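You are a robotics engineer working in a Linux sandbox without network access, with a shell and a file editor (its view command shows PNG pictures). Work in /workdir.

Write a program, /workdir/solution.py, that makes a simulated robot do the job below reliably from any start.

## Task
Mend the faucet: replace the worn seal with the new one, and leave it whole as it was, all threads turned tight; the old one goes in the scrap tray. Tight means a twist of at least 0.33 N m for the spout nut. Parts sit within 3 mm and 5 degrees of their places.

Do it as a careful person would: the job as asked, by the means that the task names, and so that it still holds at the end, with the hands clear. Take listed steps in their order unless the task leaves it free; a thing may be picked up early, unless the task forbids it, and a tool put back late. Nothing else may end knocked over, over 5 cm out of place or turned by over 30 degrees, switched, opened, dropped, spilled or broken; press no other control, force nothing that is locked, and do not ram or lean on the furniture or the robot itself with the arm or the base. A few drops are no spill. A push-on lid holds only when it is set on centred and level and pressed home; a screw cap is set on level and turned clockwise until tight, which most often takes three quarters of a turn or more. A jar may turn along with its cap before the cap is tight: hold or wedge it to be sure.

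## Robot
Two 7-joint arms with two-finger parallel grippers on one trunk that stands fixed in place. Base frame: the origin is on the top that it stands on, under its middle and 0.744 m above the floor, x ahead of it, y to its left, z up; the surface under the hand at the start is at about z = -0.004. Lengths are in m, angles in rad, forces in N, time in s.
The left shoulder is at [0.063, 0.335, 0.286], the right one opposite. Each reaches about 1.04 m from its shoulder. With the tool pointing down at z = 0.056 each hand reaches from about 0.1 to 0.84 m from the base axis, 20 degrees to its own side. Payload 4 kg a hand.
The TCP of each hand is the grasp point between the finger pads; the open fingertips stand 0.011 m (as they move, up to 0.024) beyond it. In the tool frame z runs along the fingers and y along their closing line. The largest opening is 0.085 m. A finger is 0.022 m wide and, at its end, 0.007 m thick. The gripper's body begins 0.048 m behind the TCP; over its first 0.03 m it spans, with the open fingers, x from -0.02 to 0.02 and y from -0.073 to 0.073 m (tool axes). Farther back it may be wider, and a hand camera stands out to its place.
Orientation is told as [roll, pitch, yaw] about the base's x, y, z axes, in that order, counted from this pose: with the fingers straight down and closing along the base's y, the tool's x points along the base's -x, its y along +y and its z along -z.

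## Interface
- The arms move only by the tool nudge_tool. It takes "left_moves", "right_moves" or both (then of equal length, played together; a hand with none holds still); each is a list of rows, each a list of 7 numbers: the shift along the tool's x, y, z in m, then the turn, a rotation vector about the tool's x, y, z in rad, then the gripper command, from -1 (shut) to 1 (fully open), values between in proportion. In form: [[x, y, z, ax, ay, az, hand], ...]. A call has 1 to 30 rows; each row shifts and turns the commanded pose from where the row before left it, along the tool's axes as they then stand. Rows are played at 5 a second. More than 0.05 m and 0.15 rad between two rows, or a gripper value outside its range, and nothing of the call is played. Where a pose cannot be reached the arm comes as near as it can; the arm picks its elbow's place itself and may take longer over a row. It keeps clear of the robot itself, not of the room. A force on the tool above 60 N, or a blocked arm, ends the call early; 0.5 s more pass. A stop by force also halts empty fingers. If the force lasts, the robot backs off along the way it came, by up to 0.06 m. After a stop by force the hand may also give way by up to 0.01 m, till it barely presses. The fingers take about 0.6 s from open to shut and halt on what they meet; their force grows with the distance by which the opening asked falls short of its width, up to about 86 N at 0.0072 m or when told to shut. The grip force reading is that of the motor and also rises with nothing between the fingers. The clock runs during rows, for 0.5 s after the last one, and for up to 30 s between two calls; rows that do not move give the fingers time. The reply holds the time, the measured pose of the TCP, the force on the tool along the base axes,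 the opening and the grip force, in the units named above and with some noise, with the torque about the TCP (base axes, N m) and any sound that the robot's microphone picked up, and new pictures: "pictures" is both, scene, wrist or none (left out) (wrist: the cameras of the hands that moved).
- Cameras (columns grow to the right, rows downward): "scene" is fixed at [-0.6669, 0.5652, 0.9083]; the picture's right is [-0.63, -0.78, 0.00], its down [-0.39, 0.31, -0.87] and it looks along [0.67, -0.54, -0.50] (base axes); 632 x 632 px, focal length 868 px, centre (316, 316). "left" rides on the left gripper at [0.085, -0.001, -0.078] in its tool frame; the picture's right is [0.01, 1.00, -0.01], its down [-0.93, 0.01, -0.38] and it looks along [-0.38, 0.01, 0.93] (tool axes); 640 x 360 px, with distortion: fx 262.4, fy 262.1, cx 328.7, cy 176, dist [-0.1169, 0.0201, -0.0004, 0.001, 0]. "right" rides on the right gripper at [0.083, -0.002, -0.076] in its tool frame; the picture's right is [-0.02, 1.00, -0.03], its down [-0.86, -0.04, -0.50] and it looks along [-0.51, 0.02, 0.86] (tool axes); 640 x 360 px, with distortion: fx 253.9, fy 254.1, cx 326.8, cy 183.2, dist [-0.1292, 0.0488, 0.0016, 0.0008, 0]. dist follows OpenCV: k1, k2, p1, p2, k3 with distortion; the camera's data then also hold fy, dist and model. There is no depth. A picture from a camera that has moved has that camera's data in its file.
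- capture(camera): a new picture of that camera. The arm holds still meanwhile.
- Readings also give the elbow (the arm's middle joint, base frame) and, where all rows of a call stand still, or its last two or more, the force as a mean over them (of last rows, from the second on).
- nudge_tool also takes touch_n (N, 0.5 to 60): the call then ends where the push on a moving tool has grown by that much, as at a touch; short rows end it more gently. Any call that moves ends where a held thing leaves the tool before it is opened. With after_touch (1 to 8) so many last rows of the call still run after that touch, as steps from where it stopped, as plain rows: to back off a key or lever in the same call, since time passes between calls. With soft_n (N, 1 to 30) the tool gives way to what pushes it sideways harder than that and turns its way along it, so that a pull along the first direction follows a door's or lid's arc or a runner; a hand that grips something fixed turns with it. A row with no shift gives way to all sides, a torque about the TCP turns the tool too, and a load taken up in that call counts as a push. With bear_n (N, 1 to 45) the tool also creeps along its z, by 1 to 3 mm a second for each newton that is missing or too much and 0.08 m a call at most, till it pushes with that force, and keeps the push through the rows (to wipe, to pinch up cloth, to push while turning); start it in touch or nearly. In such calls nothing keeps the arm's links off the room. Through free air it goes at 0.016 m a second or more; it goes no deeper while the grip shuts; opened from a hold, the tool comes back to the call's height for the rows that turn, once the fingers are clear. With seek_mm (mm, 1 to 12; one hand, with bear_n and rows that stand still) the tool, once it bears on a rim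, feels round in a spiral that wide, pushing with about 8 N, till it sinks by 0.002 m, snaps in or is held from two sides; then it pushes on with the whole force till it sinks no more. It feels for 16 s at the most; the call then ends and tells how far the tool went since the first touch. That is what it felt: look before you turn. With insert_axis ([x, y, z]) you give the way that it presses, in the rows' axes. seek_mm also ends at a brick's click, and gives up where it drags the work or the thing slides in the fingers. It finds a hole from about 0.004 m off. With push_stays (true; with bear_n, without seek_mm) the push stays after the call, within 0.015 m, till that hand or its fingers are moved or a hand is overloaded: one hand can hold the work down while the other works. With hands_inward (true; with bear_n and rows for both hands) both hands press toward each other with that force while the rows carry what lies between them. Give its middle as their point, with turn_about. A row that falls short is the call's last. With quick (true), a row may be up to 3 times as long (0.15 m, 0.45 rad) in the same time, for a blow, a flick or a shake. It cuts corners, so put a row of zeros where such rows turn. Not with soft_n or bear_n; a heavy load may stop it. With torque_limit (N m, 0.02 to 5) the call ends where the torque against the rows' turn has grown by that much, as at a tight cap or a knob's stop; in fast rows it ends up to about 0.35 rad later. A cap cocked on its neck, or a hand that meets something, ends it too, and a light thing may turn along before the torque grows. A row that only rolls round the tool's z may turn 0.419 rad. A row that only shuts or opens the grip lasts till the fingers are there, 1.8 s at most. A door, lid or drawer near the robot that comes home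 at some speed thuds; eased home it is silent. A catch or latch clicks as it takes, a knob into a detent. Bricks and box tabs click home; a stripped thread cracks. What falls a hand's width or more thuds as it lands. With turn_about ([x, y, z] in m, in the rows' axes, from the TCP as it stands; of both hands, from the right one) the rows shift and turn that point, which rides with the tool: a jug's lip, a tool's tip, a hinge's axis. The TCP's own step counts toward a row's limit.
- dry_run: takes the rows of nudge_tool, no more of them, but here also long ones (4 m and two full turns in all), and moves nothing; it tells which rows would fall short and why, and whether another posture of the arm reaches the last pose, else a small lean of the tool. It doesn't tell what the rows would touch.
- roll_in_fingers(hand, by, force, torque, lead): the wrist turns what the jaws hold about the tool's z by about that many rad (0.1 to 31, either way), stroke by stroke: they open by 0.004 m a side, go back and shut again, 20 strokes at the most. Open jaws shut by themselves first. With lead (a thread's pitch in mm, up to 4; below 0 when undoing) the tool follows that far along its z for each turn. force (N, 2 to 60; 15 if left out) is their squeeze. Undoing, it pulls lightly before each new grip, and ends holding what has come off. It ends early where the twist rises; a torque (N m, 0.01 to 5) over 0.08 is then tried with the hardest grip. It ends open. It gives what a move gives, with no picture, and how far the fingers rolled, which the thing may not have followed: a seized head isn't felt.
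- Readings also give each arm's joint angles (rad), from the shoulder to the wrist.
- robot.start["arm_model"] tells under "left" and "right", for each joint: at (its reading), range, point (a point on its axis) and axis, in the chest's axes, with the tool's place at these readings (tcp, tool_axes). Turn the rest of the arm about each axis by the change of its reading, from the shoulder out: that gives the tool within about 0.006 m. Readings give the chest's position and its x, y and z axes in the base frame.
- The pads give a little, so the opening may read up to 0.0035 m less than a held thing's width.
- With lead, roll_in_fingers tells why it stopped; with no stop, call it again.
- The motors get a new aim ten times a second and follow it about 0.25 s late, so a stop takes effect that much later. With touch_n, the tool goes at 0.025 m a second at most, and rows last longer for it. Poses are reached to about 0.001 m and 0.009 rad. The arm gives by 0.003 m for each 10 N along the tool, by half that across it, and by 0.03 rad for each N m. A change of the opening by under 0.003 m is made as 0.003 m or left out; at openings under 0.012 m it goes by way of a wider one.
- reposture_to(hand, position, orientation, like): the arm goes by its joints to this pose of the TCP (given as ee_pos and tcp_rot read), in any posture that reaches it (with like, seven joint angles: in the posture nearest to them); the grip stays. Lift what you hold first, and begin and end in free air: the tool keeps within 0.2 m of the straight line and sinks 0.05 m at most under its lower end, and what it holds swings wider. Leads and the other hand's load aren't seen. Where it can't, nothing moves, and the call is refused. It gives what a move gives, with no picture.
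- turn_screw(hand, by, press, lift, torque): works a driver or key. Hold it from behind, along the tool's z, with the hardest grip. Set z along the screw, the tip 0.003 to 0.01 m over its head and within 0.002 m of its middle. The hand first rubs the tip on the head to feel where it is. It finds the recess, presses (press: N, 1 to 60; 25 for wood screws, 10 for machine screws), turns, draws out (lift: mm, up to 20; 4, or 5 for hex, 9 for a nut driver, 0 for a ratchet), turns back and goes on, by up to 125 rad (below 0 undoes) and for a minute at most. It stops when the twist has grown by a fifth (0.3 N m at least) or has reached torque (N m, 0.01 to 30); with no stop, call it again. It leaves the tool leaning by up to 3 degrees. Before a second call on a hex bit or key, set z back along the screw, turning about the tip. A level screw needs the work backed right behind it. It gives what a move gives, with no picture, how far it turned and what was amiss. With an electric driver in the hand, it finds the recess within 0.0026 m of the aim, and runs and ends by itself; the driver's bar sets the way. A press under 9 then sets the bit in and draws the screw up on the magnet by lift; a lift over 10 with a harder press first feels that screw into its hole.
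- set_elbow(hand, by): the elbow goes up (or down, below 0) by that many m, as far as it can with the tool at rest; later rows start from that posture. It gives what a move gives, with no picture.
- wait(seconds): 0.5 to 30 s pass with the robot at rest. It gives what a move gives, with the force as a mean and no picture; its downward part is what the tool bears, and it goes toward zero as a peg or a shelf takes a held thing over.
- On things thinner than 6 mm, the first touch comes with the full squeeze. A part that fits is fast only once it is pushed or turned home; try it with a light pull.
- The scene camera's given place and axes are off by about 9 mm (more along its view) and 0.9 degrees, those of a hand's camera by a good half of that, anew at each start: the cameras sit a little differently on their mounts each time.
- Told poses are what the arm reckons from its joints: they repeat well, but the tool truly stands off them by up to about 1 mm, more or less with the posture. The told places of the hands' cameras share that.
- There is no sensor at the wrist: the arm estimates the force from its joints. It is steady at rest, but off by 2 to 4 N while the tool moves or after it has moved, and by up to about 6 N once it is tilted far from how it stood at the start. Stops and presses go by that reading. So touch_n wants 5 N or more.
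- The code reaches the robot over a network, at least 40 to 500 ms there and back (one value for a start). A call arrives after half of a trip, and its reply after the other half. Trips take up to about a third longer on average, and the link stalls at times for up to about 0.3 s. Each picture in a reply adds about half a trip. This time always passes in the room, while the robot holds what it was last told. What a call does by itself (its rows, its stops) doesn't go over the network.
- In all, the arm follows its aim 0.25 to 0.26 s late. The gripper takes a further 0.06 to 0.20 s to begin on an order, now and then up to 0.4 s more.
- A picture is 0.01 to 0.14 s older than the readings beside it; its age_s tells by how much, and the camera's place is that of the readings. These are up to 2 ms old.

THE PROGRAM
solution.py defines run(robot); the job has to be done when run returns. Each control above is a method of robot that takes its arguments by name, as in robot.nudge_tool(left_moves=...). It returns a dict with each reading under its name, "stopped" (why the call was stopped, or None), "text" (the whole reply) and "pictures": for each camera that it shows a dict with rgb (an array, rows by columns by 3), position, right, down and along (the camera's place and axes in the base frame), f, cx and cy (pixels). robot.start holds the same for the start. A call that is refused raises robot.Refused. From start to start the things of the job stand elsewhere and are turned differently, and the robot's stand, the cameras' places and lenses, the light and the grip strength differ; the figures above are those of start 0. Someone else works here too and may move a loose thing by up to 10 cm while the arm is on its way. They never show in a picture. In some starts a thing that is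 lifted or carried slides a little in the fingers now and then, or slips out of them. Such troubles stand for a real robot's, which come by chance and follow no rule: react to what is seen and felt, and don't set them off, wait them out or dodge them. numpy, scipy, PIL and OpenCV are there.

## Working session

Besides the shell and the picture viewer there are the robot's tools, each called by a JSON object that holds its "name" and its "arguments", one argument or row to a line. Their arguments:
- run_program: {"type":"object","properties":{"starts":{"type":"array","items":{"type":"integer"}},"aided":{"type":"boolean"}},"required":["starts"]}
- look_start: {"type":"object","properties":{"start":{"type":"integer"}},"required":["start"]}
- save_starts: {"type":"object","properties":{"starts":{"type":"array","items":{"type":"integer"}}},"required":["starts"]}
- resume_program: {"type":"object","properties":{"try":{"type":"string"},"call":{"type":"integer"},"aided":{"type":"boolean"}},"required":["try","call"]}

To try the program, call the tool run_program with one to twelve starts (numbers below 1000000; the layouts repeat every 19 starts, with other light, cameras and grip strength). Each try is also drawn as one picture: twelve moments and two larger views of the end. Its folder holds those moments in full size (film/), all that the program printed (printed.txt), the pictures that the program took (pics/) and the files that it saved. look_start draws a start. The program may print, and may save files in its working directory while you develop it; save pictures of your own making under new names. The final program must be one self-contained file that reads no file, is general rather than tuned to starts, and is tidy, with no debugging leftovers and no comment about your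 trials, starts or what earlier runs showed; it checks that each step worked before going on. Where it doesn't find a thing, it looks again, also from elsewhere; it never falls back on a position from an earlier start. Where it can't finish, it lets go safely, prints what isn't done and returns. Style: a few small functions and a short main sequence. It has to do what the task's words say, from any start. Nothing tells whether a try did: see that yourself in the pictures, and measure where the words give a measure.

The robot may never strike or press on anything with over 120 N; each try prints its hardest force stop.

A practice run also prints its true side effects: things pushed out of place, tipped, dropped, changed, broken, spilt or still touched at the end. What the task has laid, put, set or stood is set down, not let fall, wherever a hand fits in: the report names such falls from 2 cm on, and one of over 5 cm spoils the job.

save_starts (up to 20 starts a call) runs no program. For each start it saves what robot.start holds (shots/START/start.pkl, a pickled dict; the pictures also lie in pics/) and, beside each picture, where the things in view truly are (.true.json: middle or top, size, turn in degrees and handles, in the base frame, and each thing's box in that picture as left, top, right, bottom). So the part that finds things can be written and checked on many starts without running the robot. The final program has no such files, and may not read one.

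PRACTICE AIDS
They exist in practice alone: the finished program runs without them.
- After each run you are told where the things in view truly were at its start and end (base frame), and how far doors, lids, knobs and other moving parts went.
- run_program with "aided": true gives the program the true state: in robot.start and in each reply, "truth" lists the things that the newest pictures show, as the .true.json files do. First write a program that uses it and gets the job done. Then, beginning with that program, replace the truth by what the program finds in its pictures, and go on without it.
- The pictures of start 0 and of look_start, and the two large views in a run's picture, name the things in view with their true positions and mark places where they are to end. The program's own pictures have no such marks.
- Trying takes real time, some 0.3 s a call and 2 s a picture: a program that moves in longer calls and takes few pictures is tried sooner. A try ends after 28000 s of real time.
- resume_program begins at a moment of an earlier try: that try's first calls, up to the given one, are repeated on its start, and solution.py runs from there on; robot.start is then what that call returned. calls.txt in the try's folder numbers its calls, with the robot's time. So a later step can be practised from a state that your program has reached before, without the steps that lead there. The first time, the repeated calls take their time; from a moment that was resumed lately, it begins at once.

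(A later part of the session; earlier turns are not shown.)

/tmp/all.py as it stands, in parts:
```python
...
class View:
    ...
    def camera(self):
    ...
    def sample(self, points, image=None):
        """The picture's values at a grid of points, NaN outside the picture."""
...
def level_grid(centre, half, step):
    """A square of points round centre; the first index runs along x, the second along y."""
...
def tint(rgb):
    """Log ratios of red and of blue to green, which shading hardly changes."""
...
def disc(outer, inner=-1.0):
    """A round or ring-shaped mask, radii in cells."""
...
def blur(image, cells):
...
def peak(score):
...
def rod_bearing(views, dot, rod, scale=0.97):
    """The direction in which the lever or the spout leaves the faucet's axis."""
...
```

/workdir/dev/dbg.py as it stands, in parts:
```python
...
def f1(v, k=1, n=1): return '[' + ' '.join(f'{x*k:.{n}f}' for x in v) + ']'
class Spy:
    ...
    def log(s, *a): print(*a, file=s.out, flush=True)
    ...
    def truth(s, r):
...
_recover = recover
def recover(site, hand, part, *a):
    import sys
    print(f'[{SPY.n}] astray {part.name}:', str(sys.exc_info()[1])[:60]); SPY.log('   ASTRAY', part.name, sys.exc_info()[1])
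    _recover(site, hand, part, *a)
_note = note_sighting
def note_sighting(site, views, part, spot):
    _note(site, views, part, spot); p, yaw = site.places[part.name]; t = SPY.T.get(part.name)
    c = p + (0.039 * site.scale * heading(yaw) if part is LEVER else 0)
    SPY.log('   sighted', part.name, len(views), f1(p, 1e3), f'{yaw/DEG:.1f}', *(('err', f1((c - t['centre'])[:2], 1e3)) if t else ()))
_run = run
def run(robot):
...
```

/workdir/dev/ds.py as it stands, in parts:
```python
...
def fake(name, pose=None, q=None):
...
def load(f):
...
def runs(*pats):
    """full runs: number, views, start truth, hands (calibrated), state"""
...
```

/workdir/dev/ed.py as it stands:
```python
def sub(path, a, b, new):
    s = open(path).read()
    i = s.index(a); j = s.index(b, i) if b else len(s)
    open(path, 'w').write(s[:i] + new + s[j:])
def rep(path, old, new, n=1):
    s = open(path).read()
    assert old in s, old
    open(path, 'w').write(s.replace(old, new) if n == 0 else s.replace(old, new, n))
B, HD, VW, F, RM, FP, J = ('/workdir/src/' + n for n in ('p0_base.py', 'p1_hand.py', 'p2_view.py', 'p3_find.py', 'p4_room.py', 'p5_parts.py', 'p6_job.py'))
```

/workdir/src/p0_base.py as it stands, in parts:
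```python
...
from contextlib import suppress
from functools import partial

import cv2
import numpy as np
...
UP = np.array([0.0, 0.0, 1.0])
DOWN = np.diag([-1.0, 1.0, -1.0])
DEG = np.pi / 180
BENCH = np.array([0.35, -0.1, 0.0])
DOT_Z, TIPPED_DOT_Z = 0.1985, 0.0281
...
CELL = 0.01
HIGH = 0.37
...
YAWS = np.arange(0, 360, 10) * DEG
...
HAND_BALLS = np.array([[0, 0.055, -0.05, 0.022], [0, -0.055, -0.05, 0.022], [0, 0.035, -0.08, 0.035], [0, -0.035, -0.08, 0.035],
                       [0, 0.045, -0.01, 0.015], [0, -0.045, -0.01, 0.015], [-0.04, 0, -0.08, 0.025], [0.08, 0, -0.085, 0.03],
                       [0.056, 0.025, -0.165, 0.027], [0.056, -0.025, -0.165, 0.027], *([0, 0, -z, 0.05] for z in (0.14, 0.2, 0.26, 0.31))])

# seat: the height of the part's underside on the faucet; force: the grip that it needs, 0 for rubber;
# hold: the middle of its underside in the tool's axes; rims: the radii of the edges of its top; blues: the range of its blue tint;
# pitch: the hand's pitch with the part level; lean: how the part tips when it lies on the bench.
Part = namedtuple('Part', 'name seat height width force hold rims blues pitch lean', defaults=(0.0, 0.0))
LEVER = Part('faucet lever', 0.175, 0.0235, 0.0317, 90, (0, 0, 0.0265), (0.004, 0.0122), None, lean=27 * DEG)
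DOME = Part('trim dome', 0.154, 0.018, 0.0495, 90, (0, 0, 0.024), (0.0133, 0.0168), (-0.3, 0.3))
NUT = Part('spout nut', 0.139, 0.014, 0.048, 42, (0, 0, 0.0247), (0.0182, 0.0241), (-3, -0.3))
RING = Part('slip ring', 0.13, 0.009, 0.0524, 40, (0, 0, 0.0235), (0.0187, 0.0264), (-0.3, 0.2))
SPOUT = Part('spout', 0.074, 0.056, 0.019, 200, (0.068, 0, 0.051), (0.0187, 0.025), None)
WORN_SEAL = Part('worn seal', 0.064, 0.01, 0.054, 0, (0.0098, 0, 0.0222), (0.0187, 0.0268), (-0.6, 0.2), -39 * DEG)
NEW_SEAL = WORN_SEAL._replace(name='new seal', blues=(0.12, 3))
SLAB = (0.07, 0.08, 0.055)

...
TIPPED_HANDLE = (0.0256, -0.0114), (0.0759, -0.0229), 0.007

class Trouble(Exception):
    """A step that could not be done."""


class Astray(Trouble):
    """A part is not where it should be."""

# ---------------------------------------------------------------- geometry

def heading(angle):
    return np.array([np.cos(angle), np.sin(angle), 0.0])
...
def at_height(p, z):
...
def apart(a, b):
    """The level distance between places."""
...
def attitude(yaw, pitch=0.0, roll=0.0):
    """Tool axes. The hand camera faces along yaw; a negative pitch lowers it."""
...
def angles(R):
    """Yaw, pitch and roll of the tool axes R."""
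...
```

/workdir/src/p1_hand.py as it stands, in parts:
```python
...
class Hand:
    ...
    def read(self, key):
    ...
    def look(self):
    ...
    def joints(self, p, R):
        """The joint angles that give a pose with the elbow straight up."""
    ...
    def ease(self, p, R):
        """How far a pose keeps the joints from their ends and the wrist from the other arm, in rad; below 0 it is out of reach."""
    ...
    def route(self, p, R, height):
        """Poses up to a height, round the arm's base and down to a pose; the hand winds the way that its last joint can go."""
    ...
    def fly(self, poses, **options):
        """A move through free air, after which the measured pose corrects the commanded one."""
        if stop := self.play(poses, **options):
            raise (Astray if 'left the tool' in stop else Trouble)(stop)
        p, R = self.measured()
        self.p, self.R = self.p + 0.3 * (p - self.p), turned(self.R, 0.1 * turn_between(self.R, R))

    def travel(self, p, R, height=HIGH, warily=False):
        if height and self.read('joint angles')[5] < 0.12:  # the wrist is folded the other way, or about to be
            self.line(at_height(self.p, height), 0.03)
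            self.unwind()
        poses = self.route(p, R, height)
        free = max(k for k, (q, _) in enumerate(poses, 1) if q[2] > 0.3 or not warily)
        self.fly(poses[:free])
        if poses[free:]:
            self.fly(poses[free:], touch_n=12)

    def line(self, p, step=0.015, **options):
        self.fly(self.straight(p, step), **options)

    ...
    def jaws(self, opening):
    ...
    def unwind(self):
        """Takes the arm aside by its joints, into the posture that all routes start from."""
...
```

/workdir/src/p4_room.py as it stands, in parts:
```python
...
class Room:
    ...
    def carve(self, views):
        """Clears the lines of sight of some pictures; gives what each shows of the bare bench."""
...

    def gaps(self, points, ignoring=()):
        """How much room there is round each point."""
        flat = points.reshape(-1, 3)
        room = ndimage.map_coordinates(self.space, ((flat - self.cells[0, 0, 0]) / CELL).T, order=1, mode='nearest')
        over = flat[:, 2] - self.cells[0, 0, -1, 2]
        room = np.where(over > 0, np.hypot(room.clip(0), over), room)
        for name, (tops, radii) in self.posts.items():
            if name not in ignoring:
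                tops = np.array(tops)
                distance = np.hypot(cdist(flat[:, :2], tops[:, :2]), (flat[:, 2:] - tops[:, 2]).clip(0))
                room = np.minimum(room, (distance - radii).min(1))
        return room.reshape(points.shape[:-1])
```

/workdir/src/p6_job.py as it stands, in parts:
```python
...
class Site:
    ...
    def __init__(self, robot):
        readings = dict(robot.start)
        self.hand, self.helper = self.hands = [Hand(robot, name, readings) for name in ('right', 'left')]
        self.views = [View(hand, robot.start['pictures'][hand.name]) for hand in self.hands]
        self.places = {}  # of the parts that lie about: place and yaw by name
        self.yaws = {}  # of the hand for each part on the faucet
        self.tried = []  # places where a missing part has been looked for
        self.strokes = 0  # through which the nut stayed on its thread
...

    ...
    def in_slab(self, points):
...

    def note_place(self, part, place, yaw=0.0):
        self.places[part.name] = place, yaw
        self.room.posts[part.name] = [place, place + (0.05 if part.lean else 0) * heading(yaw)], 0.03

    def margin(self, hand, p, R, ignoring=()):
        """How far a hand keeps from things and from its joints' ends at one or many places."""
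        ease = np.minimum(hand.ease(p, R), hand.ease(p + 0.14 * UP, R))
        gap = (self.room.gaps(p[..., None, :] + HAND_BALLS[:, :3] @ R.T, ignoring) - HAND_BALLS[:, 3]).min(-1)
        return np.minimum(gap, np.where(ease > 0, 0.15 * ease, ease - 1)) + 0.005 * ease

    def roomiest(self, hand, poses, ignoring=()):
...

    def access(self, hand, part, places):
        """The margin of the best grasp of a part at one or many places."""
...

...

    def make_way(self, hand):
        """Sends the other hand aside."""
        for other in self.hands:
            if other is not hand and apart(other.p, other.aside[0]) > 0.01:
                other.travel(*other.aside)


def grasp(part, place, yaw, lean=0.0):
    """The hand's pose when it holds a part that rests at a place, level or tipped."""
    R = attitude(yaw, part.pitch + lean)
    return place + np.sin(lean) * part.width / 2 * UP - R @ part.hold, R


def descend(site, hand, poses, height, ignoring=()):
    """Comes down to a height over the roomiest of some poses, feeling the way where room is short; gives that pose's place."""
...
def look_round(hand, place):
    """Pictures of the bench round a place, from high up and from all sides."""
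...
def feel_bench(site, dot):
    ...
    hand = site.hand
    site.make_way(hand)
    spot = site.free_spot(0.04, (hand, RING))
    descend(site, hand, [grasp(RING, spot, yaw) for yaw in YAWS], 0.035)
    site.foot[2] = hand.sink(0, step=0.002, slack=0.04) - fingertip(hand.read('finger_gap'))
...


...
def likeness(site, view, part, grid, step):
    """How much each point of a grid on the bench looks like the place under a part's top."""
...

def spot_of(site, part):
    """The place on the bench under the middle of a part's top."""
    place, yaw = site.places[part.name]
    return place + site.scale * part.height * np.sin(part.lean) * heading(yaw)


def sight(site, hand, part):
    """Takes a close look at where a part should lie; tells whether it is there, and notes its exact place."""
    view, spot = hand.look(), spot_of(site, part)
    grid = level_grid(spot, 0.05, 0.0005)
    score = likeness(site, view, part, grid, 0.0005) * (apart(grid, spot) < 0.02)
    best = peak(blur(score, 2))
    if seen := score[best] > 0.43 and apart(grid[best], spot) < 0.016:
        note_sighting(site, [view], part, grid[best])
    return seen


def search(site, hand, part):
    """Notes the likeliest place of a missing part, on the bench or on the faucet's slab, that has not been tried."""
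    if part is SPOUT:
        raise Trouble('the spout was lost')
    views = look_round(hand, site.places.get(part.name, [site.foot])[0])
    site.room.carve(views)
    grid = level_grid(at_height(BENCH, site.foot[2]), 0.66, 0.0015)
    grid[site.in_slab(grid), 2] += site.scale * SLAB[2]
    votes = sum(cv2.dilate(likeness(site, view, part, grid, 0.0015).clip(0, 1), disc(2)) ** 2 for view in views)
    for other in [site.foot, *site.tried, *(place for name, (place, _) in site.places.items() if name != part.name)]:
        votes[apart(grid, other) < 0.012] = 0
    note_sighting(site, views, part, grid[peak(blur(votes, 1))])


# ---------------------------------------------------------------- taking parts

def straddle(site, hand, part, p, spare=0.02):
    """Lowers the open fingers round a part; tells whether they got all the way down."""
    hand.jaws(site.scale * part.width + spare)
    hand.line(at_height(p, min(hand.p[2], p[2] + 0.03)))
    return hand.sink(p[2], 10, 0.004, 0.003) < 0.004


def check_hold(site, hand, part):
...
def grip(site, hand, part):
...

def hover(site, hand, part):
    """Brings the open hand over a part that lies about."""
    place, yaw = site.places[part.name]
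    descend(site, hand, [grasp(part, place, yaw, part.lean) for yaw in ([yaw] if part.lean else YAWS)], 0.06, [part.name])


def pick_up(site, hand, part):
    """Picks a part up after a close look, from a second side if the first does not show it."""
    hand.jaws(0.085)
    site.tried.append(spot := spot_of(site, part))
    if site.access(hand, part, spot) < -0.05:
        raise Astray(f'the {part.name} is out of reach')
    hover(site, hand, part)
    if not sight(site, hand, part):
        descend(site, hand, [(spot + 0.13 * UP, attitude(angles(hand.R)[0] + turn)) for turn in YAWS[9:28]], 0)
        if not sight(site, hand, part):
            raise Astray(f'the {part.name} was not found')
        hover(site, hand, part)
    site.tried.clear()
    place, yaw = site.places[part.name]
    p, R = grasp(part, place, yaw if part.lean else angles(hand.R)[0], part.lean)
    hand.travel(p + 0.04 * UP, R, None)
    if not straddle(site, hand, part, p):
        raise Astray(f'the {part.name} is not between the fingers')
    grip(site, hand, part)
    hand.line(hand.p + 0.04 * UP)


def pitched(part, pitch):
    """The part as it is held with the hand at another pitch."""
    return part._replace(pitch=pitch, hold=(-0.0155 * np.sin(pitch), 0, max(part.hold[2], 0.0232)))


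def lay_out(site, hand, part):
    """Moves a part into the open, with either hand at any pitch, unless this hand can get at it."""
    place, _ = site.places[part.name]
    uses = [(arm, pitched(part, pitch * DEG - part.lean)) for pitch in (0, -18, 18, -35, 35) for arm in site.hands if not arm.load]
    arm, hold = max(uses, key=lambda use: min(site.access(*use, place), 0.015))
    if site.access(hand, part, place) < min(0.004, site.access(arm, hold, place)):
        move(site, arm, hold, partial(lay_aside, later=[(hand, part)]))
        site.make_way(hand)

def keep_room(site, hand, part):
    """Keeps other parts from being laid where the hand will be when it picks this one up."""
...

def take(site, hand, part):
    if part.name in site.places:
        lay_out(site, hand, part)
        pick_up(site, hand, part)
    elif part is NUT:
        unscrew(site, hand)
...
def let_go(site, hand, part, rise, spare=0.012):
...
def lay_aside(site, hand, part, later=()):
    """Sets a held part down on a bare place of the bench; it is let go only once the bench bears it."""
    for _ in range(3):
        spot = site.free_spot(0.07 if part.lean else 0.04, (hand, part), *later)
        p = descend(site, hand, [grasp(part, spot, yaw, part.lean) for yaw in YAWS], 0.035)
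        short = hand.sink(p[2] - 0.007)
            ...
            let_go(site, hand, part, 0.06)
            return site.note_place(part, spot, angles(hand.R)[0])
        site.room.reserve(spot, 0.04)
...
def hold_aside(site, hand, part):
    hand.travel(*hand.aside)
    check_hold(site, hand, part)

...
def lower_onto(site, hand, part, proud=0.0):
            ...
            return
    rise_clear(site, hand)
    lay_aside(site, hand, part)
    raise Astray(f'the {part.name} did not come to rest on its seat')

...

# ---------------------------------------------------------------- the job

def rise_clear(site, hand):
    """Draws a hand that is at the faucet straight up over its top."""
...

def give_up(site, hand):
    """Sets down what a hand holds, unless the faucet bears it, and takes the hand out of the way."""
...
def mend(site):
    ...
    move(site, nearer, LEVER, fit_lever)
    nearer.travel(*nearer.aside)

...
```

View /workdir/v/a.png

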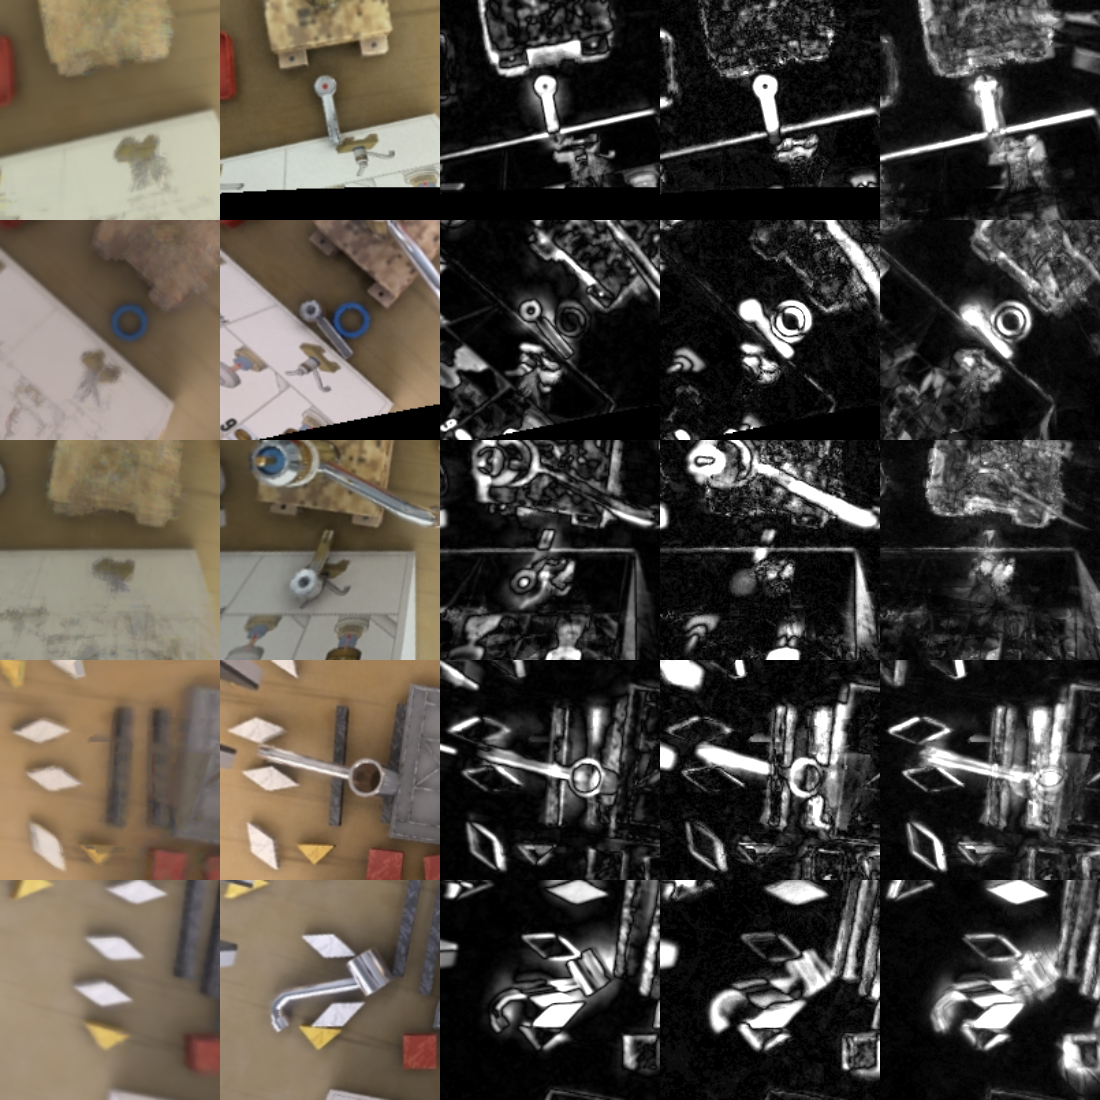

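```bash
cd /workdir && cat > dev/t19.py <<'E'
exec(open('/workdir/dev/ds.py').read())
import time
BODY = {'faucet lever': (np.array([(0, 12, 11, 11, 12), (0, 12, -11, 11, 12), (26, 23, 0, 7, 3.8), (50, 29, 0, 7, 3.8), (77, 35.5, 0, 7, 3.8)]) / 1000,
                         [(0.0072, 27, 0), (0.016, 6, 90), (0.016, 6, -90), (0.026, -11, 180)], (0.034, 0, 0.0205)),
        'spout': (np.array([(0, 28, 18, 18, 28), (0, 28, -18, 18, 28), (45, 34, 0, 9, 10), (82, 49, 0, 9, 10), (120, 64, 0, 9, 10), (162, 37, 10, 0, 0)]) / 1000,
                  [(0.0048, 11, 0), (0.025, 5, 90), (0.025, 5, -90), (0.058, -7, 180)], (0.0735, 0, 0.0395))}
def greyness(view):
    warm = tint(view.hand.bench) @ [1, -1]
    return ((warm - tint(view.rgb) @ [1, -1]) / max(warm, 0.2)).clip(0, 1).astype(np.float32)
# a: view, spot, yaw, in/out, side, span
def E_(a): return (a[:, :, :, 0] - a[:, :, :, 1]).clip(0)
def gm(x, ax, e=0.03): return np.exp(np.log(x + e).mean(ax)) - e
FORM = dict(
 old=lambda a: np.sqrt(E_(a).min(3).mean(0)).mean(-1) ** 2,
 gm_sides=lambda a: gm(E_(a).mean(0), (-1, -2)),
 gm_sides1=lambda a: gm(E_(a).mean(0), (-1, -2), 0.1),
 ins=lambda a: gm(E_(a).mean(0), (-1, -2), 0.1) * gm(a[:, :, :, 0].mean(0), (-1, -2)),
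 insmin=lambda a: gm(E_(a).mean(0), (-1, -2), 0.1) * a[:, :, :, 0].mean(0).min((-1, -2)).clip(0, 0.5) * 2,
 spanmax=lambda a: np.sqrt(gm(E_(a).mean(0).max(-2), -1) * E_(a).min(3).mean(0).mean(-1)),
 gmold=lambda a: gm(E_(a).min(3).mean(0), -1),
)
for name,k in ('faucet lever',0),('spout',4):
  for n,V,T,H,st in runs('036'):
    W=[v for v in V if v.tag.startswith('look_round')][4*k:4*k+4]
    if len(W)<4: continue
    t=W[-1].truth[name]; c=np.array(t['centre'])
    if not -0.02<c[2]<0.07: continue
    grid=level_grid(at_height(np.mean([v.camera()[0] for v in W],0) if k else st['foot'], st['foot'][2]), 0.35, 0.002); step=0.002; s=st['scale']; yaws=np.arange(0,360,4)*DEG
    spans, rests, mid = BODY[name]; G = [greyness(v) for v in W]; res={f:[] for f in FORM}
    for rise, lean, roll in rests:
        M = attitude(0, lean * DEG, roll * DEG) @ DOWN
        C = s * (spans[:, :2] @ M.T[::2] + rise * UP); h = s * spans[:, 2:] @ M.T * [1, 1, 0]
        o = at_height(C[3], 0); C = C - o
        d = h * (0.15 + 0.002 / np.linalg.norm(h, axis=1, keepdims=True))
        probes = np.array([C + h - d, C - h + d, C + h + d, C - h - d])
        Z = np.array([attitude(yaw) @ DOWN for yaw in yaws]); probes = np.array([probes @ z.T for z in Z], np.float32)
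        ridge = sum(cv2.morphologyEx(np.nan_to_num(v.sample(grid + C[3], g)), cv2.MORPH_TOPHAT, disc(0.014 / step)) for v, g in zip(W, G))
        ridge = blur(ridge, 1) * (1 - apart(grid, grid.mean((0, 1))))
        spots = grid.reshape(-1, 3)[np.argsort(ridge, None)[-1500:]]
        a = np.array([np.nan_to_num(v.sample(spots[:, None] + probes.reshape(-1, 3), g)).reshape(len(spots), len(yaws), 2, 2, -1) for v, g in zip(W, G)])
        err = apart(spots[:, None] + Z @ (s * (M @ mid + rise * UP) - o), c)
        for f in FORM:
            sc = FORM[f](a); res[f].append((sc[err < 0.012].max(initial=0), sc[err > 0.03].max(), roll))
    print(n, name[-5:], '%3d'%t['tilt'], *[f"| {max(r)[0]:.2f}/{max(x[1] for x in r):.2f} {max(r)[2]:4d}" for r in res.values()], flush=True)
print(list(FORM))
E
python3 dev/t19.py
```

```text
133 lever   5 | 0.22/0.23  180 | 0.33/0.36    0 | 0.36/0.39    0 | 0.31/0.33    0 | 0.36/0.39    0 | 0.35/0.41    0 | 0.19/0.20  180
134 lever 169 | 0.15/0.21   90 | 0.21/0.32    0 | 0.25/0.34   90 | 0.20/0.26  180 | 0.22/0.34    0 | 0.26/0.36    0 | 0.12/0.18   90
135 lever  90 | 0.27/0.19  -90 | 0.43/0.32  -90 | 0.43/0.33  -90 | 0.32/0.22  -90 | 0.41/0.30  -90 | 0.37/0.33  -90 | 0.26/0.18  -90
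136 lever  90 | 0.38/0.19   90 | 0.52/0.32   90 | 0.53/0.36   90 | 0.42/0.35   90 | 0.45/0.36   90 | 0.47/0.40   90 | 0.37/0.17   90
137 lever  90 | 0.61/0.26  -90 | 0.71/0.42  -90 | 0.71/0.44  -90 | 0.67/0.36  -90 | 0.71/0.44  -90 | 0.68/0.46  -90 | 0.60/0.25  -90
139 lever 142 | 0.09/0.18    0 | 0.23/0.24  180 | 0.27/0.24  180 | 0.20/0.17  180 | 0.27/0.24  180 | 0.27/0.23  180 | 0.07/0.18  180
142 lever  88 | 0.31/0.22   90 | 0.37/0.36   90 | 0.37/0.39   90 | 0.22/0.31   90 | 0.29/0.39   90 | 0.37/0.42   90 | 0.28/0.19   90
145 lever 169 | 0.52/0.31  180 | 0.65/0.40  180 | 0.65/0.44  180 | 0.63/0.39  180 | 0.65/0.44  180 | 0.66/0.48    0 | 0.51/0.25  180
147 lever  90 | 0.39/0.18   90 | 0.50/0.31   90 | 0.50/0.36   90 | 0.45/0.33   90 | 0.50/0.36   90 | 0.47/0.39   90 | 0.39/0.18   90
151 lever  90 | 0.41/0.24  -90 | 0.50/0.38  -90 | 0.50/0.41  -90 | 0.41/0.36  -90 | 0.49/0.41  -90 | 0.50/0.43  -90 | 0.40/0.20  -90
137 spout 173 | 0.28/0.16  180 | 0.43/0.27  180 | 0.44/0.28  180 | 0.35/0.16  180 | 0.44/0.17  180 | 0.43/0.27  180 | 0.25/0.14  180
139 spout  12 | 0.18/0.16    0 | 0.29/0.21    0 | 0.31/0.23    0 | 0.20/0.16    0 | 0.22/0.22    0 | 0.31/0.24    0 | 0.14/0.14    0
141 spout  90 | 0.57/0.15  -90 | 0.69/0.24  -90 | 0.69/0.26  -90 | 0.55/0.14  -90 | 0.69/0.20  -90 | 0.65/0.26  -90 | 0.56/0.13  -90
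142 spout  10 | 0.32/0.14    0 | 0.46/0.20    0 | 0.47/0.23    0 | 0.31/0.15    0 | 0.40/0.19    0 | 0.48/0.25    0 | 0.29/0.11    0
151 spout  90 | 0.42/0.30   90 | 0.54/0.38   90 | 0.55/0.43   90 | 0.53/0.35   90 | 0.55/0.40   90 | 0.57/0.50   90 | 0.41/0.25   90
['old', 'gm_sides', 'gm_sides1', 'ins', 'insmin', 'spanmax', 'gmold']
```

```bash
cd /workdir && python3 - <<'E'
exec(open('/workdir/dev/ed.py').read())
sub(B, "# seat: the height", "SLAB = ", '''# seat: the height of the part's underside on the faucet; force: the grip that it needs, 0 for rubber;
# hold: the middle of its underside in the tool's axes; rims: the radii of the edges of its top; blues: the range of its blue tint;
# slant: the hand's yaw, pitch and roll against the part; length: how far its rod stands out; lean: how that tips it on the bench.
Part = namedtuple('Part', 'name seat height width force hold rims blues slant length lean', defaults=((-3, 3), (0, 0, 0), 0, 0))
LEVER = Part('faucet lever', 0.175, 0.0235, 0.0317, 90, (0, 0, 0.0265), (0.004, 0.0122), length=0.08, lean=27 * DEG)
DOME = Part('trim dome', 0.154, 0.018, 0.0495, 90, (0, 0, 0.024), (0.0133, 0.0168), (-0.3, 0.3))
NUT = Part('spout nut', 0.139, 0.014, 0.048, 42, (0, 0, 0.0247), (0.0182, 0.0241), (-3, -0.3))
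RING = Part('slip ring', 0.13, 0.009, 0.0524, 40, (0, 0, 0.0235), (0.0187, 0.0264), (-0.3, 0.2))
SPOUT = Part('spout', 0.074, 0.056, 0.019, 200, (0.068, 0, 0.051), (0.0187, 0.025), length=0.16, lean=11 * DEG)
WORN_SEAL = Part('worn seal', 0.064, 0.01, 0.054, 0, (0.0098, 0, 0.0222), (0.0187, 0.0268), (-0.6, 0.2), (0, -39 * DEG, 0))
NEW_SEAL = WORN_SEAL._replace(name='new seal', blues=(0.12, 3))
''')
rep(B, "\n\nclass Trouble(", '''
# The parts that can fall over. spans: places on the part (out, up) with half its extent there (out, across, up), in mm;
# lies: the ways in which it comes to rest, as rise, lean, roll and the hub's width; by_rod: the part when it is held by its rod.
Shape = namedtuple('Shape', 'spans lies by_rod')
SHAPES = {LEVER: Shape([(0, 12, 11, 11, 12), (0, 12, -11, 11, 12), (26, 23, 0, 7, 4), (50, 29, 0, 7, 4), (77, 35.5, 0, 7, 4)],
                       [(0.007, 27, 0, 0.0317), (0.016, 6, 90, 0.0245), (0.016, 6, -90, 0.0245), (0.026, -11, 180, 0.0317)],
                       LEVER._replace(width=0.014, hold=(0.055, 0, 0.04), lean=20 * DEG)),
          SPOUT: Shape([(0, 28, 18, 18, 28), (0, 28, -18, 18, 28), (45, 34, 0, 9, 10), (82, 49, 0, 9, 10), (120, 64, 0, 9, 10), (162, 37, 10, 0, 0)],
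                       [(0.005, 11, 0, 0.05), (0.025, 5, 90, 0.056), (0.025, 5, -90, 0.056), (0.058, -7, 180, 0.05)], SPOUT)}


class Trouble(''')
rep(B, "\n\n# ---------------------------------------------------------------- geometry", '''

class OutOfReach(Trouble):
    """An arm cannot get to a pose from the posture that it is in."""


# ---------------------------------------------------------------- geometry''')

rep(HD, "(Astray if 'left the tool' in stop else Trouble)", "(Astray if 'left the tool' in stop else OutOfReach if 'out of reach' in stop else Trouble)")
sub(HD, "    def travel(", "        poses = self.route(p, R, height)\n", "    def follow_route(self, p, R, height, warily):\n")
rep(HD, "    def line(", '''    def travel(self, p, R, height=HIGH, warily=False):
        """Goes to a pose; an arm that falls short on the way, or whose wrist is folded backwards, is unwound first."""
        with suppress(OutOfReach):
            if not height or self.read('joint angles')[5] > 0.12:
                return self.follow_route(p, R, height, warily)
        with suppress(OutOfReach):
            self.line(at_height(self.p, HIGH), 0.03)
        self.unwind()
        self.follow_route(p, R, HIGH, warily)

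    def line(''')
s = open(HD).read()
open(HD, 'w').write(s + '''
    def park(self):
        """Takes the hand and the elbow out of the other arm's way."""
        self.travel(*self.aside)
        if self.side * self.read('elbow')[1] < 0.29:
            self.unwind()
''')

rep(RM, "    def gaps(", '''    def bare_round(self, places):
        """How far the bench is bare round each place."""
        bare = ndimage.map_coordinates(self.bare, ((places - self.cells[0, 0, 0]) / CELL).T[:2], order=1)
        return np.minimum(bare, self.gaps(places))

    def gaps(''')

s = open(FP).read()
open(FP, 'w').write(s + '''

def greyness(view):
    """1 where a picture is as colourless as chrome, 0 where it is as warm as the bench."""
    warm = tint(view.hand.bench) @ [1, -1]
    return ((warm - tint(view.rgb) @ [1, -1]) / max(warm, 0.2)).clip(0, 1).astype(np.float32)


def outline_fits(views, grid, middles, halves):
    """For each yaw, likely places of a chrome part and how clearly both ends of all its spans show there. Span 3 is on its rod."""
    greys = [(view, greyness(view)) for view in views]
    rods = sum(cv2.morphologyEx(np.nan_to_num(v.sample(grid + middles[3] * UP, grey)), cv2.MORPH_TOPHAT, disc(7)) for v, grey in greys)
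    spots = grid.reshape(-1, 3)[np.argsort(blur(rods, 1), None)[-2500:]]
    beyond = halves * (0.15 + 0.002 / apart(halves, 0)[:, None])
    probes = np.concatenate([middles + end * (halves + outside * beyond) for outside in (-1, 1) for end in (-1, 1)])
    for yaw in np.arange(0, 360, 4) * DEG:
        turn = attitude(yaw) @ DOWN
        places = spots - at_height(turn @ middles[3], 0)
        seen = np.nan_to_num([v.sample(places[:, None] + probes @ turn.T, grey) for v, grey in greys])
        inside, outside = np.moveaxis(seen.reshape(len(views), len(places), 2, 2, -1), 2, 0)
        yield yaw, places, np.exp(np.log((inside - outside).clip(0).min(2).mean(0) + 0.03).mean(1))
''')

rep(J, "# of the parts that lie about: place and yaw by name", "# of the parts that lie about, by name: the place and the yaws at which it can be taken")
sub(J, "    def note_place(", "    def margin(", '''    def note_place(self, part, place, yaw=0.0):
        self.places[part.name] = place, [yaw] if part.length else YAWS
        self.room.posts[part.name] = [place, place + 0.65 * part.length * heading(yaw)], 0.03

    def untried(self, part, places):
        """Tells for each place whether a missing part may be there."""
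        others = [self.foot, *self.tried, *(place for name, (place, _) in self.places.items() if name != part.name)]
        return np.all([apart(places, other) > 0.012 for other in others], axis=0)

''')
sub(J, "    def access(", "    def make_way(", '''    def access(self, hand, part, places, yaws):
        """The margin of the best grasp of a part at one or many places."""
        return np.max([self.margin(hand, *grasp(part, places, yaw, part.lean), [part.name]) for yaw in yaws], axis=0)

    def free_spot(self, hand, part, later=()):
        """A bare place near the faucet, and the yaws there, at which a hand can lay a part and later hands can take it."""
        spots = self.room.cells[self.room.bare > 0.04, 0] + self.foot[2] * UP
        if not len(spots):
            raise Trouble('no bare place was found on the bench')
        choices, scores = YAWS[:, None] if part.length else [YAWS], []
        for yaws in choices:
            margins = [self.room.bare_round(spots + out * heading(yaws[0])) - 0.04 for out in np.arange(0, part.length + 0.01, 0.04)]
            margins += [self.access(*use, spots, yaws) for use in [(hand, part), *later]]
            scores.append(np.min(margins, axis=0).clip(max=0.035) - 0.04 * apart(spots, self.foot))
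        choice, spot = peak(np.array(scores))
        return spots[spot], choices[choice]

''')
rep(J, "                other.travel(*other.aside)", "                other.park()")
rep(J, "R = attitude(yaw, part.pitch + lean)", "R = attitude(*np.add(part.slant, [yaw, lean, 0]))")
rep(J, "    spot = site.free_spot(0.04, (hand, RING))\n    descend(site, hand, [grasp(RING, spot, yaw) for yaw in YAWS], 0.035)", "    spot, yaws = site.free_spot(hand, RING)\n    descend(site, hand, [grasp(RING, spot, yaw) for yaw in yaws], 0.035)")
sub(J, "def note_sighting(", "# ---------------------------------------------------------------- taking parts", '''def spot_of(site, part):
    """The place on the bench under the middle of a part's top."""
    place, yaws = site.places[part.name]
    return place + site.scale * part.height * np.sin(part.lean) * heading(yaws[0])


def sight(site, view, part):
    """Tells whether a close picture shows a part where it should lie, and notes its exact place."""
    spot, yaw = spot_of(site, part), site.places[part.name][1][0]
    grid = level_grid(spot, 0.05, 0.0005)
    score = likeness(site, view, part, grid, 0.0005) * (apart(grid, spot) < 0.02)
    best = peak(blur(score, 2))
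    if score[best] < 0.43 or apart(grid[best], spot) > 0.016:
        return False
    if part is LEVER:
        yaw = rod_bearing([view], grid[best] + site.scale * TIPPED_DOT_Z * UP, TIPPED_HANDLE)
    site.note_place(part, grid[best] - site.scale * part.height * np.sin(part.lean) * heading(yaw), yaw)
    return True


def look_again(site, hand, place):
    """A picture with the hand at a place, from another side than the last one."""
    descend(site, hand, [(place, attitude(angles(hand.R)[0] + turn)) for turn in YAWS[9:28]], 0)
    return hand.look()


def resting_places(site, centre, half, step):
    """A grid on the bench and on the faucet's slab."""
    grid = level_grid(at_height(centre, site.foot[2]), half, step)
    grid[site.in_slab(grid), 2] += site.scale * SLAB[2]
    return grid


def lying(part, lie):
    """Where a fallen part's underside is, from the bench under its hub, and its axes."""
    axes = attitude(0, lie[1] * DEG, lie[2] * DEG) @ DOWN
    return at_height(-axes[:, 2] * part.height / 2, lie[0]), axes


def fallen_pose(site, views, part, centre, half):
    """How well the pictures show the lever or the spout round a place at best, and its place, yaw and lie then."""
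    fits, spans, grid = [], np.array(SHAPES[part].spans) / 1000, resting_places(site, centre, half, 0.002)
    for lie in SHAPES[part].lies:
        origin, axes = lying(part, lie)
        middles, halves = origin + spans[:, :2] @ axes.T[::2], spans[:, 2:] @ axes.T * [1, 1, 0]
        for yaw, places, scores in outline_fits(views, grid, site.scale * middles, site.scale * halves):
            scores *= site.untried(part, places) * (1 - apart(places, centre))
            fits.append((scores.max(), places[scores.argmax()], yaw, lie))
    return max(fits, key=lambda fit: fit[0])


def search(site, hand, part):
    """Notes the likeliest place of a missing part that has not been tried."""
    last = site.places.get(part.name, [site.foot])[0]
    views = look_round(hand, last)
    site.room.carve(views)
    grid = resting_places(site, BENCH, 0.66, 0.0015)
    votes = sum(cv2.dilate(likeness(site, view, part, grid, 0.0015).clip(0, 1), disc(2)) ** 2 for view in views)
    votes = blur(votes * site.untried(part, grid), 1)
    site.note_place(part, fallen_pose(site, views, part, last, 0.35)[1] if part.length and votes.max() < 1.5 else grid[peak(votes)])


''')
sub(J, "def hover(", "def keep_room(", '''def hover(site, hand, part):
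    """Brings the open hand over a part that lies about; gives its place for the grasp."""
    place, yaws = site.places[part.name]
    return descend(site, hand, [grasp(part, place, yaw, part.lean) for yaw in yaws], 0.06, [part.name])


def pick_up(site, hand, part):
    """Picks a part up after a close look, from a second side if the first does not show it."""
    hand.jaws(0.085)
    site.tried.append(spot := spot_of(site, part))
    if site.access(hand, part, *site.places[part.name]) < -0.05:
        raise Astray(f'the {part.name} is out of reach')
    hover(site, hand, part)
    if not sight(site, hand.look(), part):
        if not sight(site, look_again(site, hand, spot + 0.13 * UP), part):
            raise Astray(f'the {part.name} was not found')
        hover(site, hand, part)
    site.tried.clear()
    place, yaws = site.places[part.name]
    p, R = grasp(part, place, yaws[0] if part.length else angles(hand.R)[0], part.lean)
    hand.travel(p + 0.04 * UP, R, None)
    if not straddle(site, hand, part, p):
        raise Astray(f'the {part.name} is not between the fingers')
    grip(site, hand, part)
    hand.line(hand.p + 0.04 * UP)


def slanted(part, *slant):
    """The part as it is held round its middle, with the hand at another slant."""
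    depth = max(part.hold[2], 0.0232)
    return part._replace(slant=slant, lean=0, hold=(*-0.66 * depth * attitude(*slant)[2, :2], depth))


def best_hold(site, part, turns=(0,), rolls=(0,)):
    """The free hand and the slant with which a part that lies about is best got at."""
    holds = [slanted(part, turn * DEG, pitch * DEG, roll * DEG) for roll in rolls for pitch in (0, -18, 18, -35, 35) for turn in turns]
    uses = [(hand, hold) for hold in holds for hand in site.hands if not hand.load]
    return max(uses, key=lambda use: min(site.access(*use, *site.places[part.name]), 0.015))


def lay_out(site, hand, part):
    """Moves a round part into the open, unless this hand can get at it."""
    (arm, hold), where = best_hold(site, part), site.places[part.name]
    if site.access(hand, part, *where) < min(0.004, site.access(arm, hold, *where)):
        move(site, arm, hold, partial(lay_aside, later=[(hand, part)]))
        site.make_way(hand)


''')
rep(J, "    if part.name in site.places:\n        lay_out(site, hand, part)\n", "    if part.name in site.places:\n        if not part.length:\n            lay_out(site, hand, part)\n")
rep(J, """        spot = site.free_spot(0.07 if part.lean else 0.04, (hand, part), *later)
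        p = descend(site, hand, [grasp(part, spot, yaw, part.lean) for yaw in YAWS], 0.035)""", """        spot, yaws = site.free_spot(hand, part, later)
        p = descend(site, hand, [grasp(part, spot, yaw, part.lean) for yaw in yaws], 0.035)""")
rep(J, "return site.note_place(part, spot, angles(hand.R)[0])", "return site.note_place(part, spot, yaws[0])")
rep(J, "    hand.travel(*hand.aside)\n    check_hold", "    hand.park()\n    check_hold")
sub(J, "# ---------------------------------------------------------------- the job", "def rise_clear(", '''# ---------------------------------------------------------------- a fallen lever or spout

def hand_over(site, giver, part, lie):
    """The other hand takes a part, which is held as it lay, by its rod and from its top; gives the hand that holds it in the end."""
    taker, = (hand for hand in site.hands if hand is not giver)
    rod, (origin, axes), zero = SHAPES[part].by_rod, lying(part, lie), np.zeros(3)
    (p, R), (q, S) = grasp(giver.load, zero, 0), grasp(rod, zero, 0)
    stances = []
    for x, yaw in product((0.35, 0.45, 0.55), YAWS):
        middle, turn = np.array([x, 0, HIGH]), attitude(yaw, 0, -lie[2] / 2 * DEG) @ DOWN
        stances.append((middle + turn @ p, turn @ R, middle + turn @ (origin + axes @ q), turn @ axes @ S))
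    p, R, q, S = max(stances, key=lambda s: min(giver.ease(*s[:2]), taker.ease(*s[2:]), 0.3 * taker.side * s[1][1, 2]))
    giver.travel(p, R)
    taker.jaws(rod.width + 0.035)
    taker.travel(q - 0.08 * S[:, 2], S)
    with suppress(Trouble):
        taker.line(q, touch_n=10)
        grip(site, taker, rod)
        giver, taker = taker, giver
    taker.jaws(taker.read('finger_gap') + 0.025)
    taker.load = None
    taker.line(taker.p - 0.08 * taker.R[:, 2])
    taker.park()
    return giver


def stand_up(site, hand, part):
    """Takes the lever or the spout by its hub as it has fallen and lays it upright in the open, where this hand can get at it."""
    place, _ = site.places[part.name]
    arm = min(site.hands, key=lambda arm: abs(apart(arm.shoulder, place) - 0.45))
    site.make_way(arm)
    score, place, yaw, lie = fallen_pose(site, look_round(arm, place), part, place, 0.11)
    site.note_place(part, place, yaw)
    arm, hub = best_hold(site, part._replace(width=lie[3]), (0, 180), (0, -20, 20))
    if score < 0.18 or site.access(arm, hub, place, [yaw]) < -0.05:
        site.tried.append(place)
        raise Astray(f'the {part.name} was not found within reach')
    site.make_way(arm)
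    arm.jaws(hub.width + 0.02)
    straddle(site, arm, hub, hover(site, arm, hub))
    grip(site, arm, slanted(hub, *hub.slant[:2], 0))  # the closing fingers take out the roll
    arm.line(arm.p + 0.04 * UP)
    if lie[2]:
        arm = hand_over(site, arm, part, lie)
    lay_aside(site, arm, arm.load, [(hand, part)])
    site.make_way(hand)


# ---------------------------------------------------------------- the job

''')
sub(J, "def recover(", "def give_up(", '''def recover(site, part):
    """Frees the hand that has lost or missed a part. Tells whether to search: one lost over the stem most likely slid down it."""
    hand = max(site.hands, key=lambda hand: (part.name == getattr(hand.load, 'name', None), apart(hand.p, hand.aside[0])))
    held = hand.load
    if held and apart(place := at_height(hand.p + hand.R @ held.hold, site.foot[2]), site.foot) > 0.02:
        site.note_place(part, place)
    let_go(site, hand, part._replace(width=max(part.width, hand.read('finger_gap'))), 0.01, 0.018)
    rise_clear(site, hand)
    return part.name in site.places, held


def move(site, hand, part, put):
    """Takes a part from where it is and puts it somewhere; if it goes astray, it is looked for and taken again."""
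    missing = False
    for _ in range(7):
        site.make_way(hand)
        taken = False
        try:
            if missing:
                search(site, hand, part)
            if missing and part.length:
                stand_up(site, hand, part)
            if not hand.load:
                take(site, hand, part)
            taken = True
            put(site, hand, part)
            return rise_clear(site, hand)
        except Astray:
            was_held = taken or hand.load
            recover(site, part)
            missing = part.name in site.places or not was_held
    raise Trouble(f'the {part.name} has gone astray')


''')
rep(J, "    rise_clear(site, hand)\n    return part.name in site.places, held\n", "    rise_clear(site, hand)\n")
rep(J, "Frees the hand that has lost or missed a part. Tells whether to search: one lost over the stem most likely slid down it.", "Frees the hand that has lost or missed a part and notes where it fell; one lost over the stem most likely slid down it.")
rep(J, "    held = hand.load\n    if held and apart(place := at_height(hand.p + hand.R @ held.hold,", "    if hand.load and apart(place := at_height(hand.p + hand.R @ hand.load.hold,")
rep(J, "    rise_clear(site, hand)\n    hand.travel(*hand.aside)", "    rise_clear(site, hand)\n    hand.park()")
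rep(J, "    nearer.travel(*nearer.aside)", "    nearer.park()")
rep(B, "from functools import partial\n", "from functools import partial\nfrom itertools import product\n")

D='/workdir/dev/dbg.py'
sub(D, "def recover(", "_run = run", '''def recover(site, part):
    import sys
    print(f'[{SPY.n}] astray {part.name}:', str(sys.exc_info()[1])[:60]); SPY.log('   ASTRAY', part.name, sys.exc_info()[1])
    _recover(site, part)
_sight = sight
def sight(site, view, part):
    r = _sight(site, view, part); p, yaws = site.places[part.name]; t = SPY.T.get(part.name)
    c = p + (0.039 if part is LEVER else 0.0797 if part is SPOUT else 0) * site.scale * heading(yaws[0])
    SPY.log('   sighted', r, part.name, f1(p, 1e3), f'{yaws[0]/DEG:.1f}', *(('err', f1((c - t['centre'])[:2], 1e3)) if t else ()))
    return r
_search = search
def search(site, hand, part):
    _search(site, hand, part); t = SPY.T.get(part.name)
    SPY.log('   searched', part.name, f1(site.places[part.name][0], 1e3, 0), *(('true', f1(t['centre'], 1e3, 0)) if t else ()))
_fp = fallen_pose
def fallen_pose(site, views, part, *a):
    r = score, place, yaw, lie = _fp(site, views, part, *a); t = SPY.T.get(part.name); o, M = lying(part, lie)
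    c = place + attitude(yaw) @ DOWN @ (o + M @ ((0.034, 0, 0.0205) if part is LEVER else (0.0735, 0, 0.0395))) * site.scale
    msg = 'fallen', f'{score:.2f}', f1(place, 1e3, 0), f'{yaw/DEG:.0f}', lie[2], *(('err', f1(c - t['centre'], 1e3, 0), t['tilt']) if t else ())
    SPY.log('  ', *msg); print(*msg[:2], *msg[4:])
    return r
''')
E
cat > dev/t20.py <<'E'
exec(open('/workdir/dev/ds.py').read())
H=[fake('right'),fake('left')]
for part in LEVER,SPOUT:
  for lie in SHAPES[part].lies[1:]:
    for turn0 in 0,180:
      out=[]
      for pitch in -35,0,35:
        giver,taker=H; load=slanted(part,turn0*DEG,pitch*DEG,0)
        rod, (origin, axes), zero = SHAPES[part].by_rod, lying(part, lie), np.zeros(3)
        (p, R), (q, S) = grasp(load, zero, 0), grasp(rod, zero, 0)
        stances = []
        for x, yaw in product((0.35, 0.45, 0.55), YAWS):
            middle, turn = np.array([x, 0, HIGH]), attitude(yaw, 0, -lie[2] / 2 * DEG) @ DOWN
            stances.append((middle + turn @ p, turn @ R, middle + turn @ (origin + axes @ q), turn @ axes @ S,x,yaw))
        p, R, q, S,x,yaw = max(stances, key=lambda s: min(giver.ease(*s[:2]), taker.ease(*s[2:4]), 0.3 * taker.side * s[1][1, 2]))
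        gap=(cdist(p+HAND_BALLS[:,:3]@R.T,q+HAND_BALLS[:,:3]@S.T)-HAND_BALLS[:,3]-HAND_BALLS[:,3:]).min()
        out.append(f"x{x} y{yaw/DEG:3.0f} e{giver.ease(p,R):.2f} {taker.ease(q,S):.2f} gap{gap*1e3:4.0f}")
      print(part.name[-5:],'%4d'%lie[2],'%3d'%turn0,' | '.join(out))
E
python3 dev/t20.py
```

```text
lever   90   0 x0.35 y150 e0.32 0.32 gap  25 | x0.45 y180 e0.39 0.26 gap  22 | x0.55 y220 e0.60 0.27 gap -11
lever   90 180 x0.55 y220 e0.38 0.27 gap -11 | x0.55 y150 e0.16 0.20 gap  22 | x0.55 y170 e0.02 0.56 gap  25
lever  -90   0 x0.55 y 40 e0.38 0.38 gap  25 | x0.45 y 40 e0.06 0.16 gap  22 | x0.35 y300 e-0.00 0.02 gap -11
lever  -90 180 x0.35 y300 e-0.00 0.02 gap -11 | x0.45 y 30 e0.32 0.24 gap  22 | x0.55 y 40 e0.60 0.38 gap  25
lever  180   0 x0.45 y160 e0.27 0.35 gap  58 | x0.55 y180 e0.42 0.37 gap  49 | x0.55 y190 e0.32 0.21 gap  38
lever  180 180 x0.55 y190 e0.32 0.21 gap  38 | x0.55 y180 e0.42 0.37 gap  49 | x0.45 y160 e0.27 0.35 gap  58
spout   90   0 x0.35 y150 e0.29 0.28 gap  27 | x0.45 y180 e0.37 0.24 gap  28 | x0.55 y220 e0.59 0.28 gap  -3
spout   90 180 x0.55 y220 e0.34 0.28 gap  -3 | x0.55 y150 e0.17 0.22 gap  28 | x0.35 y130 e0.05 0.21 gap  27
spout  -90   0 x0.55 y 40 e0.34 0.42 gap  27 | x0.35 y 30 e0.04 0.05 gap  28 | x0.35 y310 e0.05 -0.05 gap  -3
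spout  -90 180 x0.35 y310 e0.05 -0.05 gap  -3 | x0.45 y 30 e0.26 0.24 gap  28 | x0.55 y 40 e0.59 0.42 gap  27
spout  180   0 x0.45 y160 e0.23 0.34 gap  76 | x0.55 y180 e0.39 0.40 gap  60 | x0.55 y190 e0.31 0.26 gap  46
spout  180 180 x0.55 y190 e0.31 0.26 gap  46 | x0.55 y180 e0.39 0.40 gap  60 | x0.45 y160 e0.23 0.34 gap  76
```

```bash
cd /workdir && cat > dev/t20.py <<'E'
exec(open('/workdir/dev/ds.py').read())
H=[fake('right'),fake('left')]
def rt(h,p,R):
    h.p,h.R=h.aside; h.readings[h.name+'_joint angles']=h.joints(*h.aside)
    return min(h.ease(*x) for x in h.route(p,R,HIGH)[8:])
for part in LEVER,:
  for lie in SHAPES[part].lies[1:]:
    for turn0 in 0,180:
      out=[]
      for pitch in -35,0,35:
        giver,taker=H; load=slanted(part,turn0*DEG,pitch*DEG,0)
        rod, (origin, axes), zero = SHAPES[part].by_rod, lying(part, lie), np.zeros(3)
        (p, R), (q, S) = grasp(load, zero, 0), grasp(rod, zero, 0)
        stances = []
        for x, yaw in product((0, -25, 25), YAWS):
            middle, turn = np.array([0.48, 0, HIGH]), attitude(yaw, x*DEG, -lie[2] / 2 * DEG) @ DOWN
            stances.append((middle + turn @ p, turn @ R, middle + turn @ (origin + axes @ q), turn @ axes @ S,x,yaw))
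        p, R, q, S,x,yaw = max(stances, key=lambda s: min(giver.ease(*s[:2]), taker.ease(*s[2:4]), 0.6 * taker.side * s[1][1, 2]))
        out.append(f"p{x:3d} y{yaw/DEG:3.0f} e{giver.ease(p,R):.2f} {taker.ease(q,S):.2f} rt {rt(giver,p-0.08*R[:,2],R):.2f} {rt(taker,q-0.08*S[:,2],S):.2f}")
      print(part.name[-5:],'%4d'%lie[2],'%3d'%turn0,' | '.join(out))
E
python3 dev/t20.py
```

```text
lever   90   0 p 25 y150 e0.40 0.43 rt 0.22 0.25 | p-25 y180 e0.38 0.39 rt -0.05 -0.05 | p-25 y200 e0.43 0.39 rt 0.21 0.16
lever   90 180 p 25 y240 e0.51 0.36 rt 0.25 0.19 | p 25 y230 e0.31 0.26 rt -0.20 0.10 | p 25 y130 e0.26 0.35 rt 0.15 0.09
lever  -90   0 p-25 y 70 e0.36 0.27 rt 0.14 0.17 | p-25 y 50 e0.31 0.16 rt -0.20 0.00 | p-25 y310 e0.26 0.24 rt 0.15 -0.35
lever  -90 180 p-25 y320 e0.32 0.29 rt 0.22 -0.35 | p  0 y 30 e0.27 0.24 rt -0.35 0.17 | p 25 y 40 e0.51 0.33 rt 0.07 0.19
lever  180   0 p 25 y160 e0.42 0.28 rt 0.27 0.19 | p-25 y170 e0.33 0.40 rt 0.21 0.23 | p-25 y240 e0.18 0.16 rt -0.11 -0.29
lever  180 180 p  0 y240 e0.12 0.12 rt 0.00 -0.28 | p-25 y170 e0.33 0.40 rt -0.24 0.23 | p 25 y160 e0.42 0.28 rt 0.13 0.19
```

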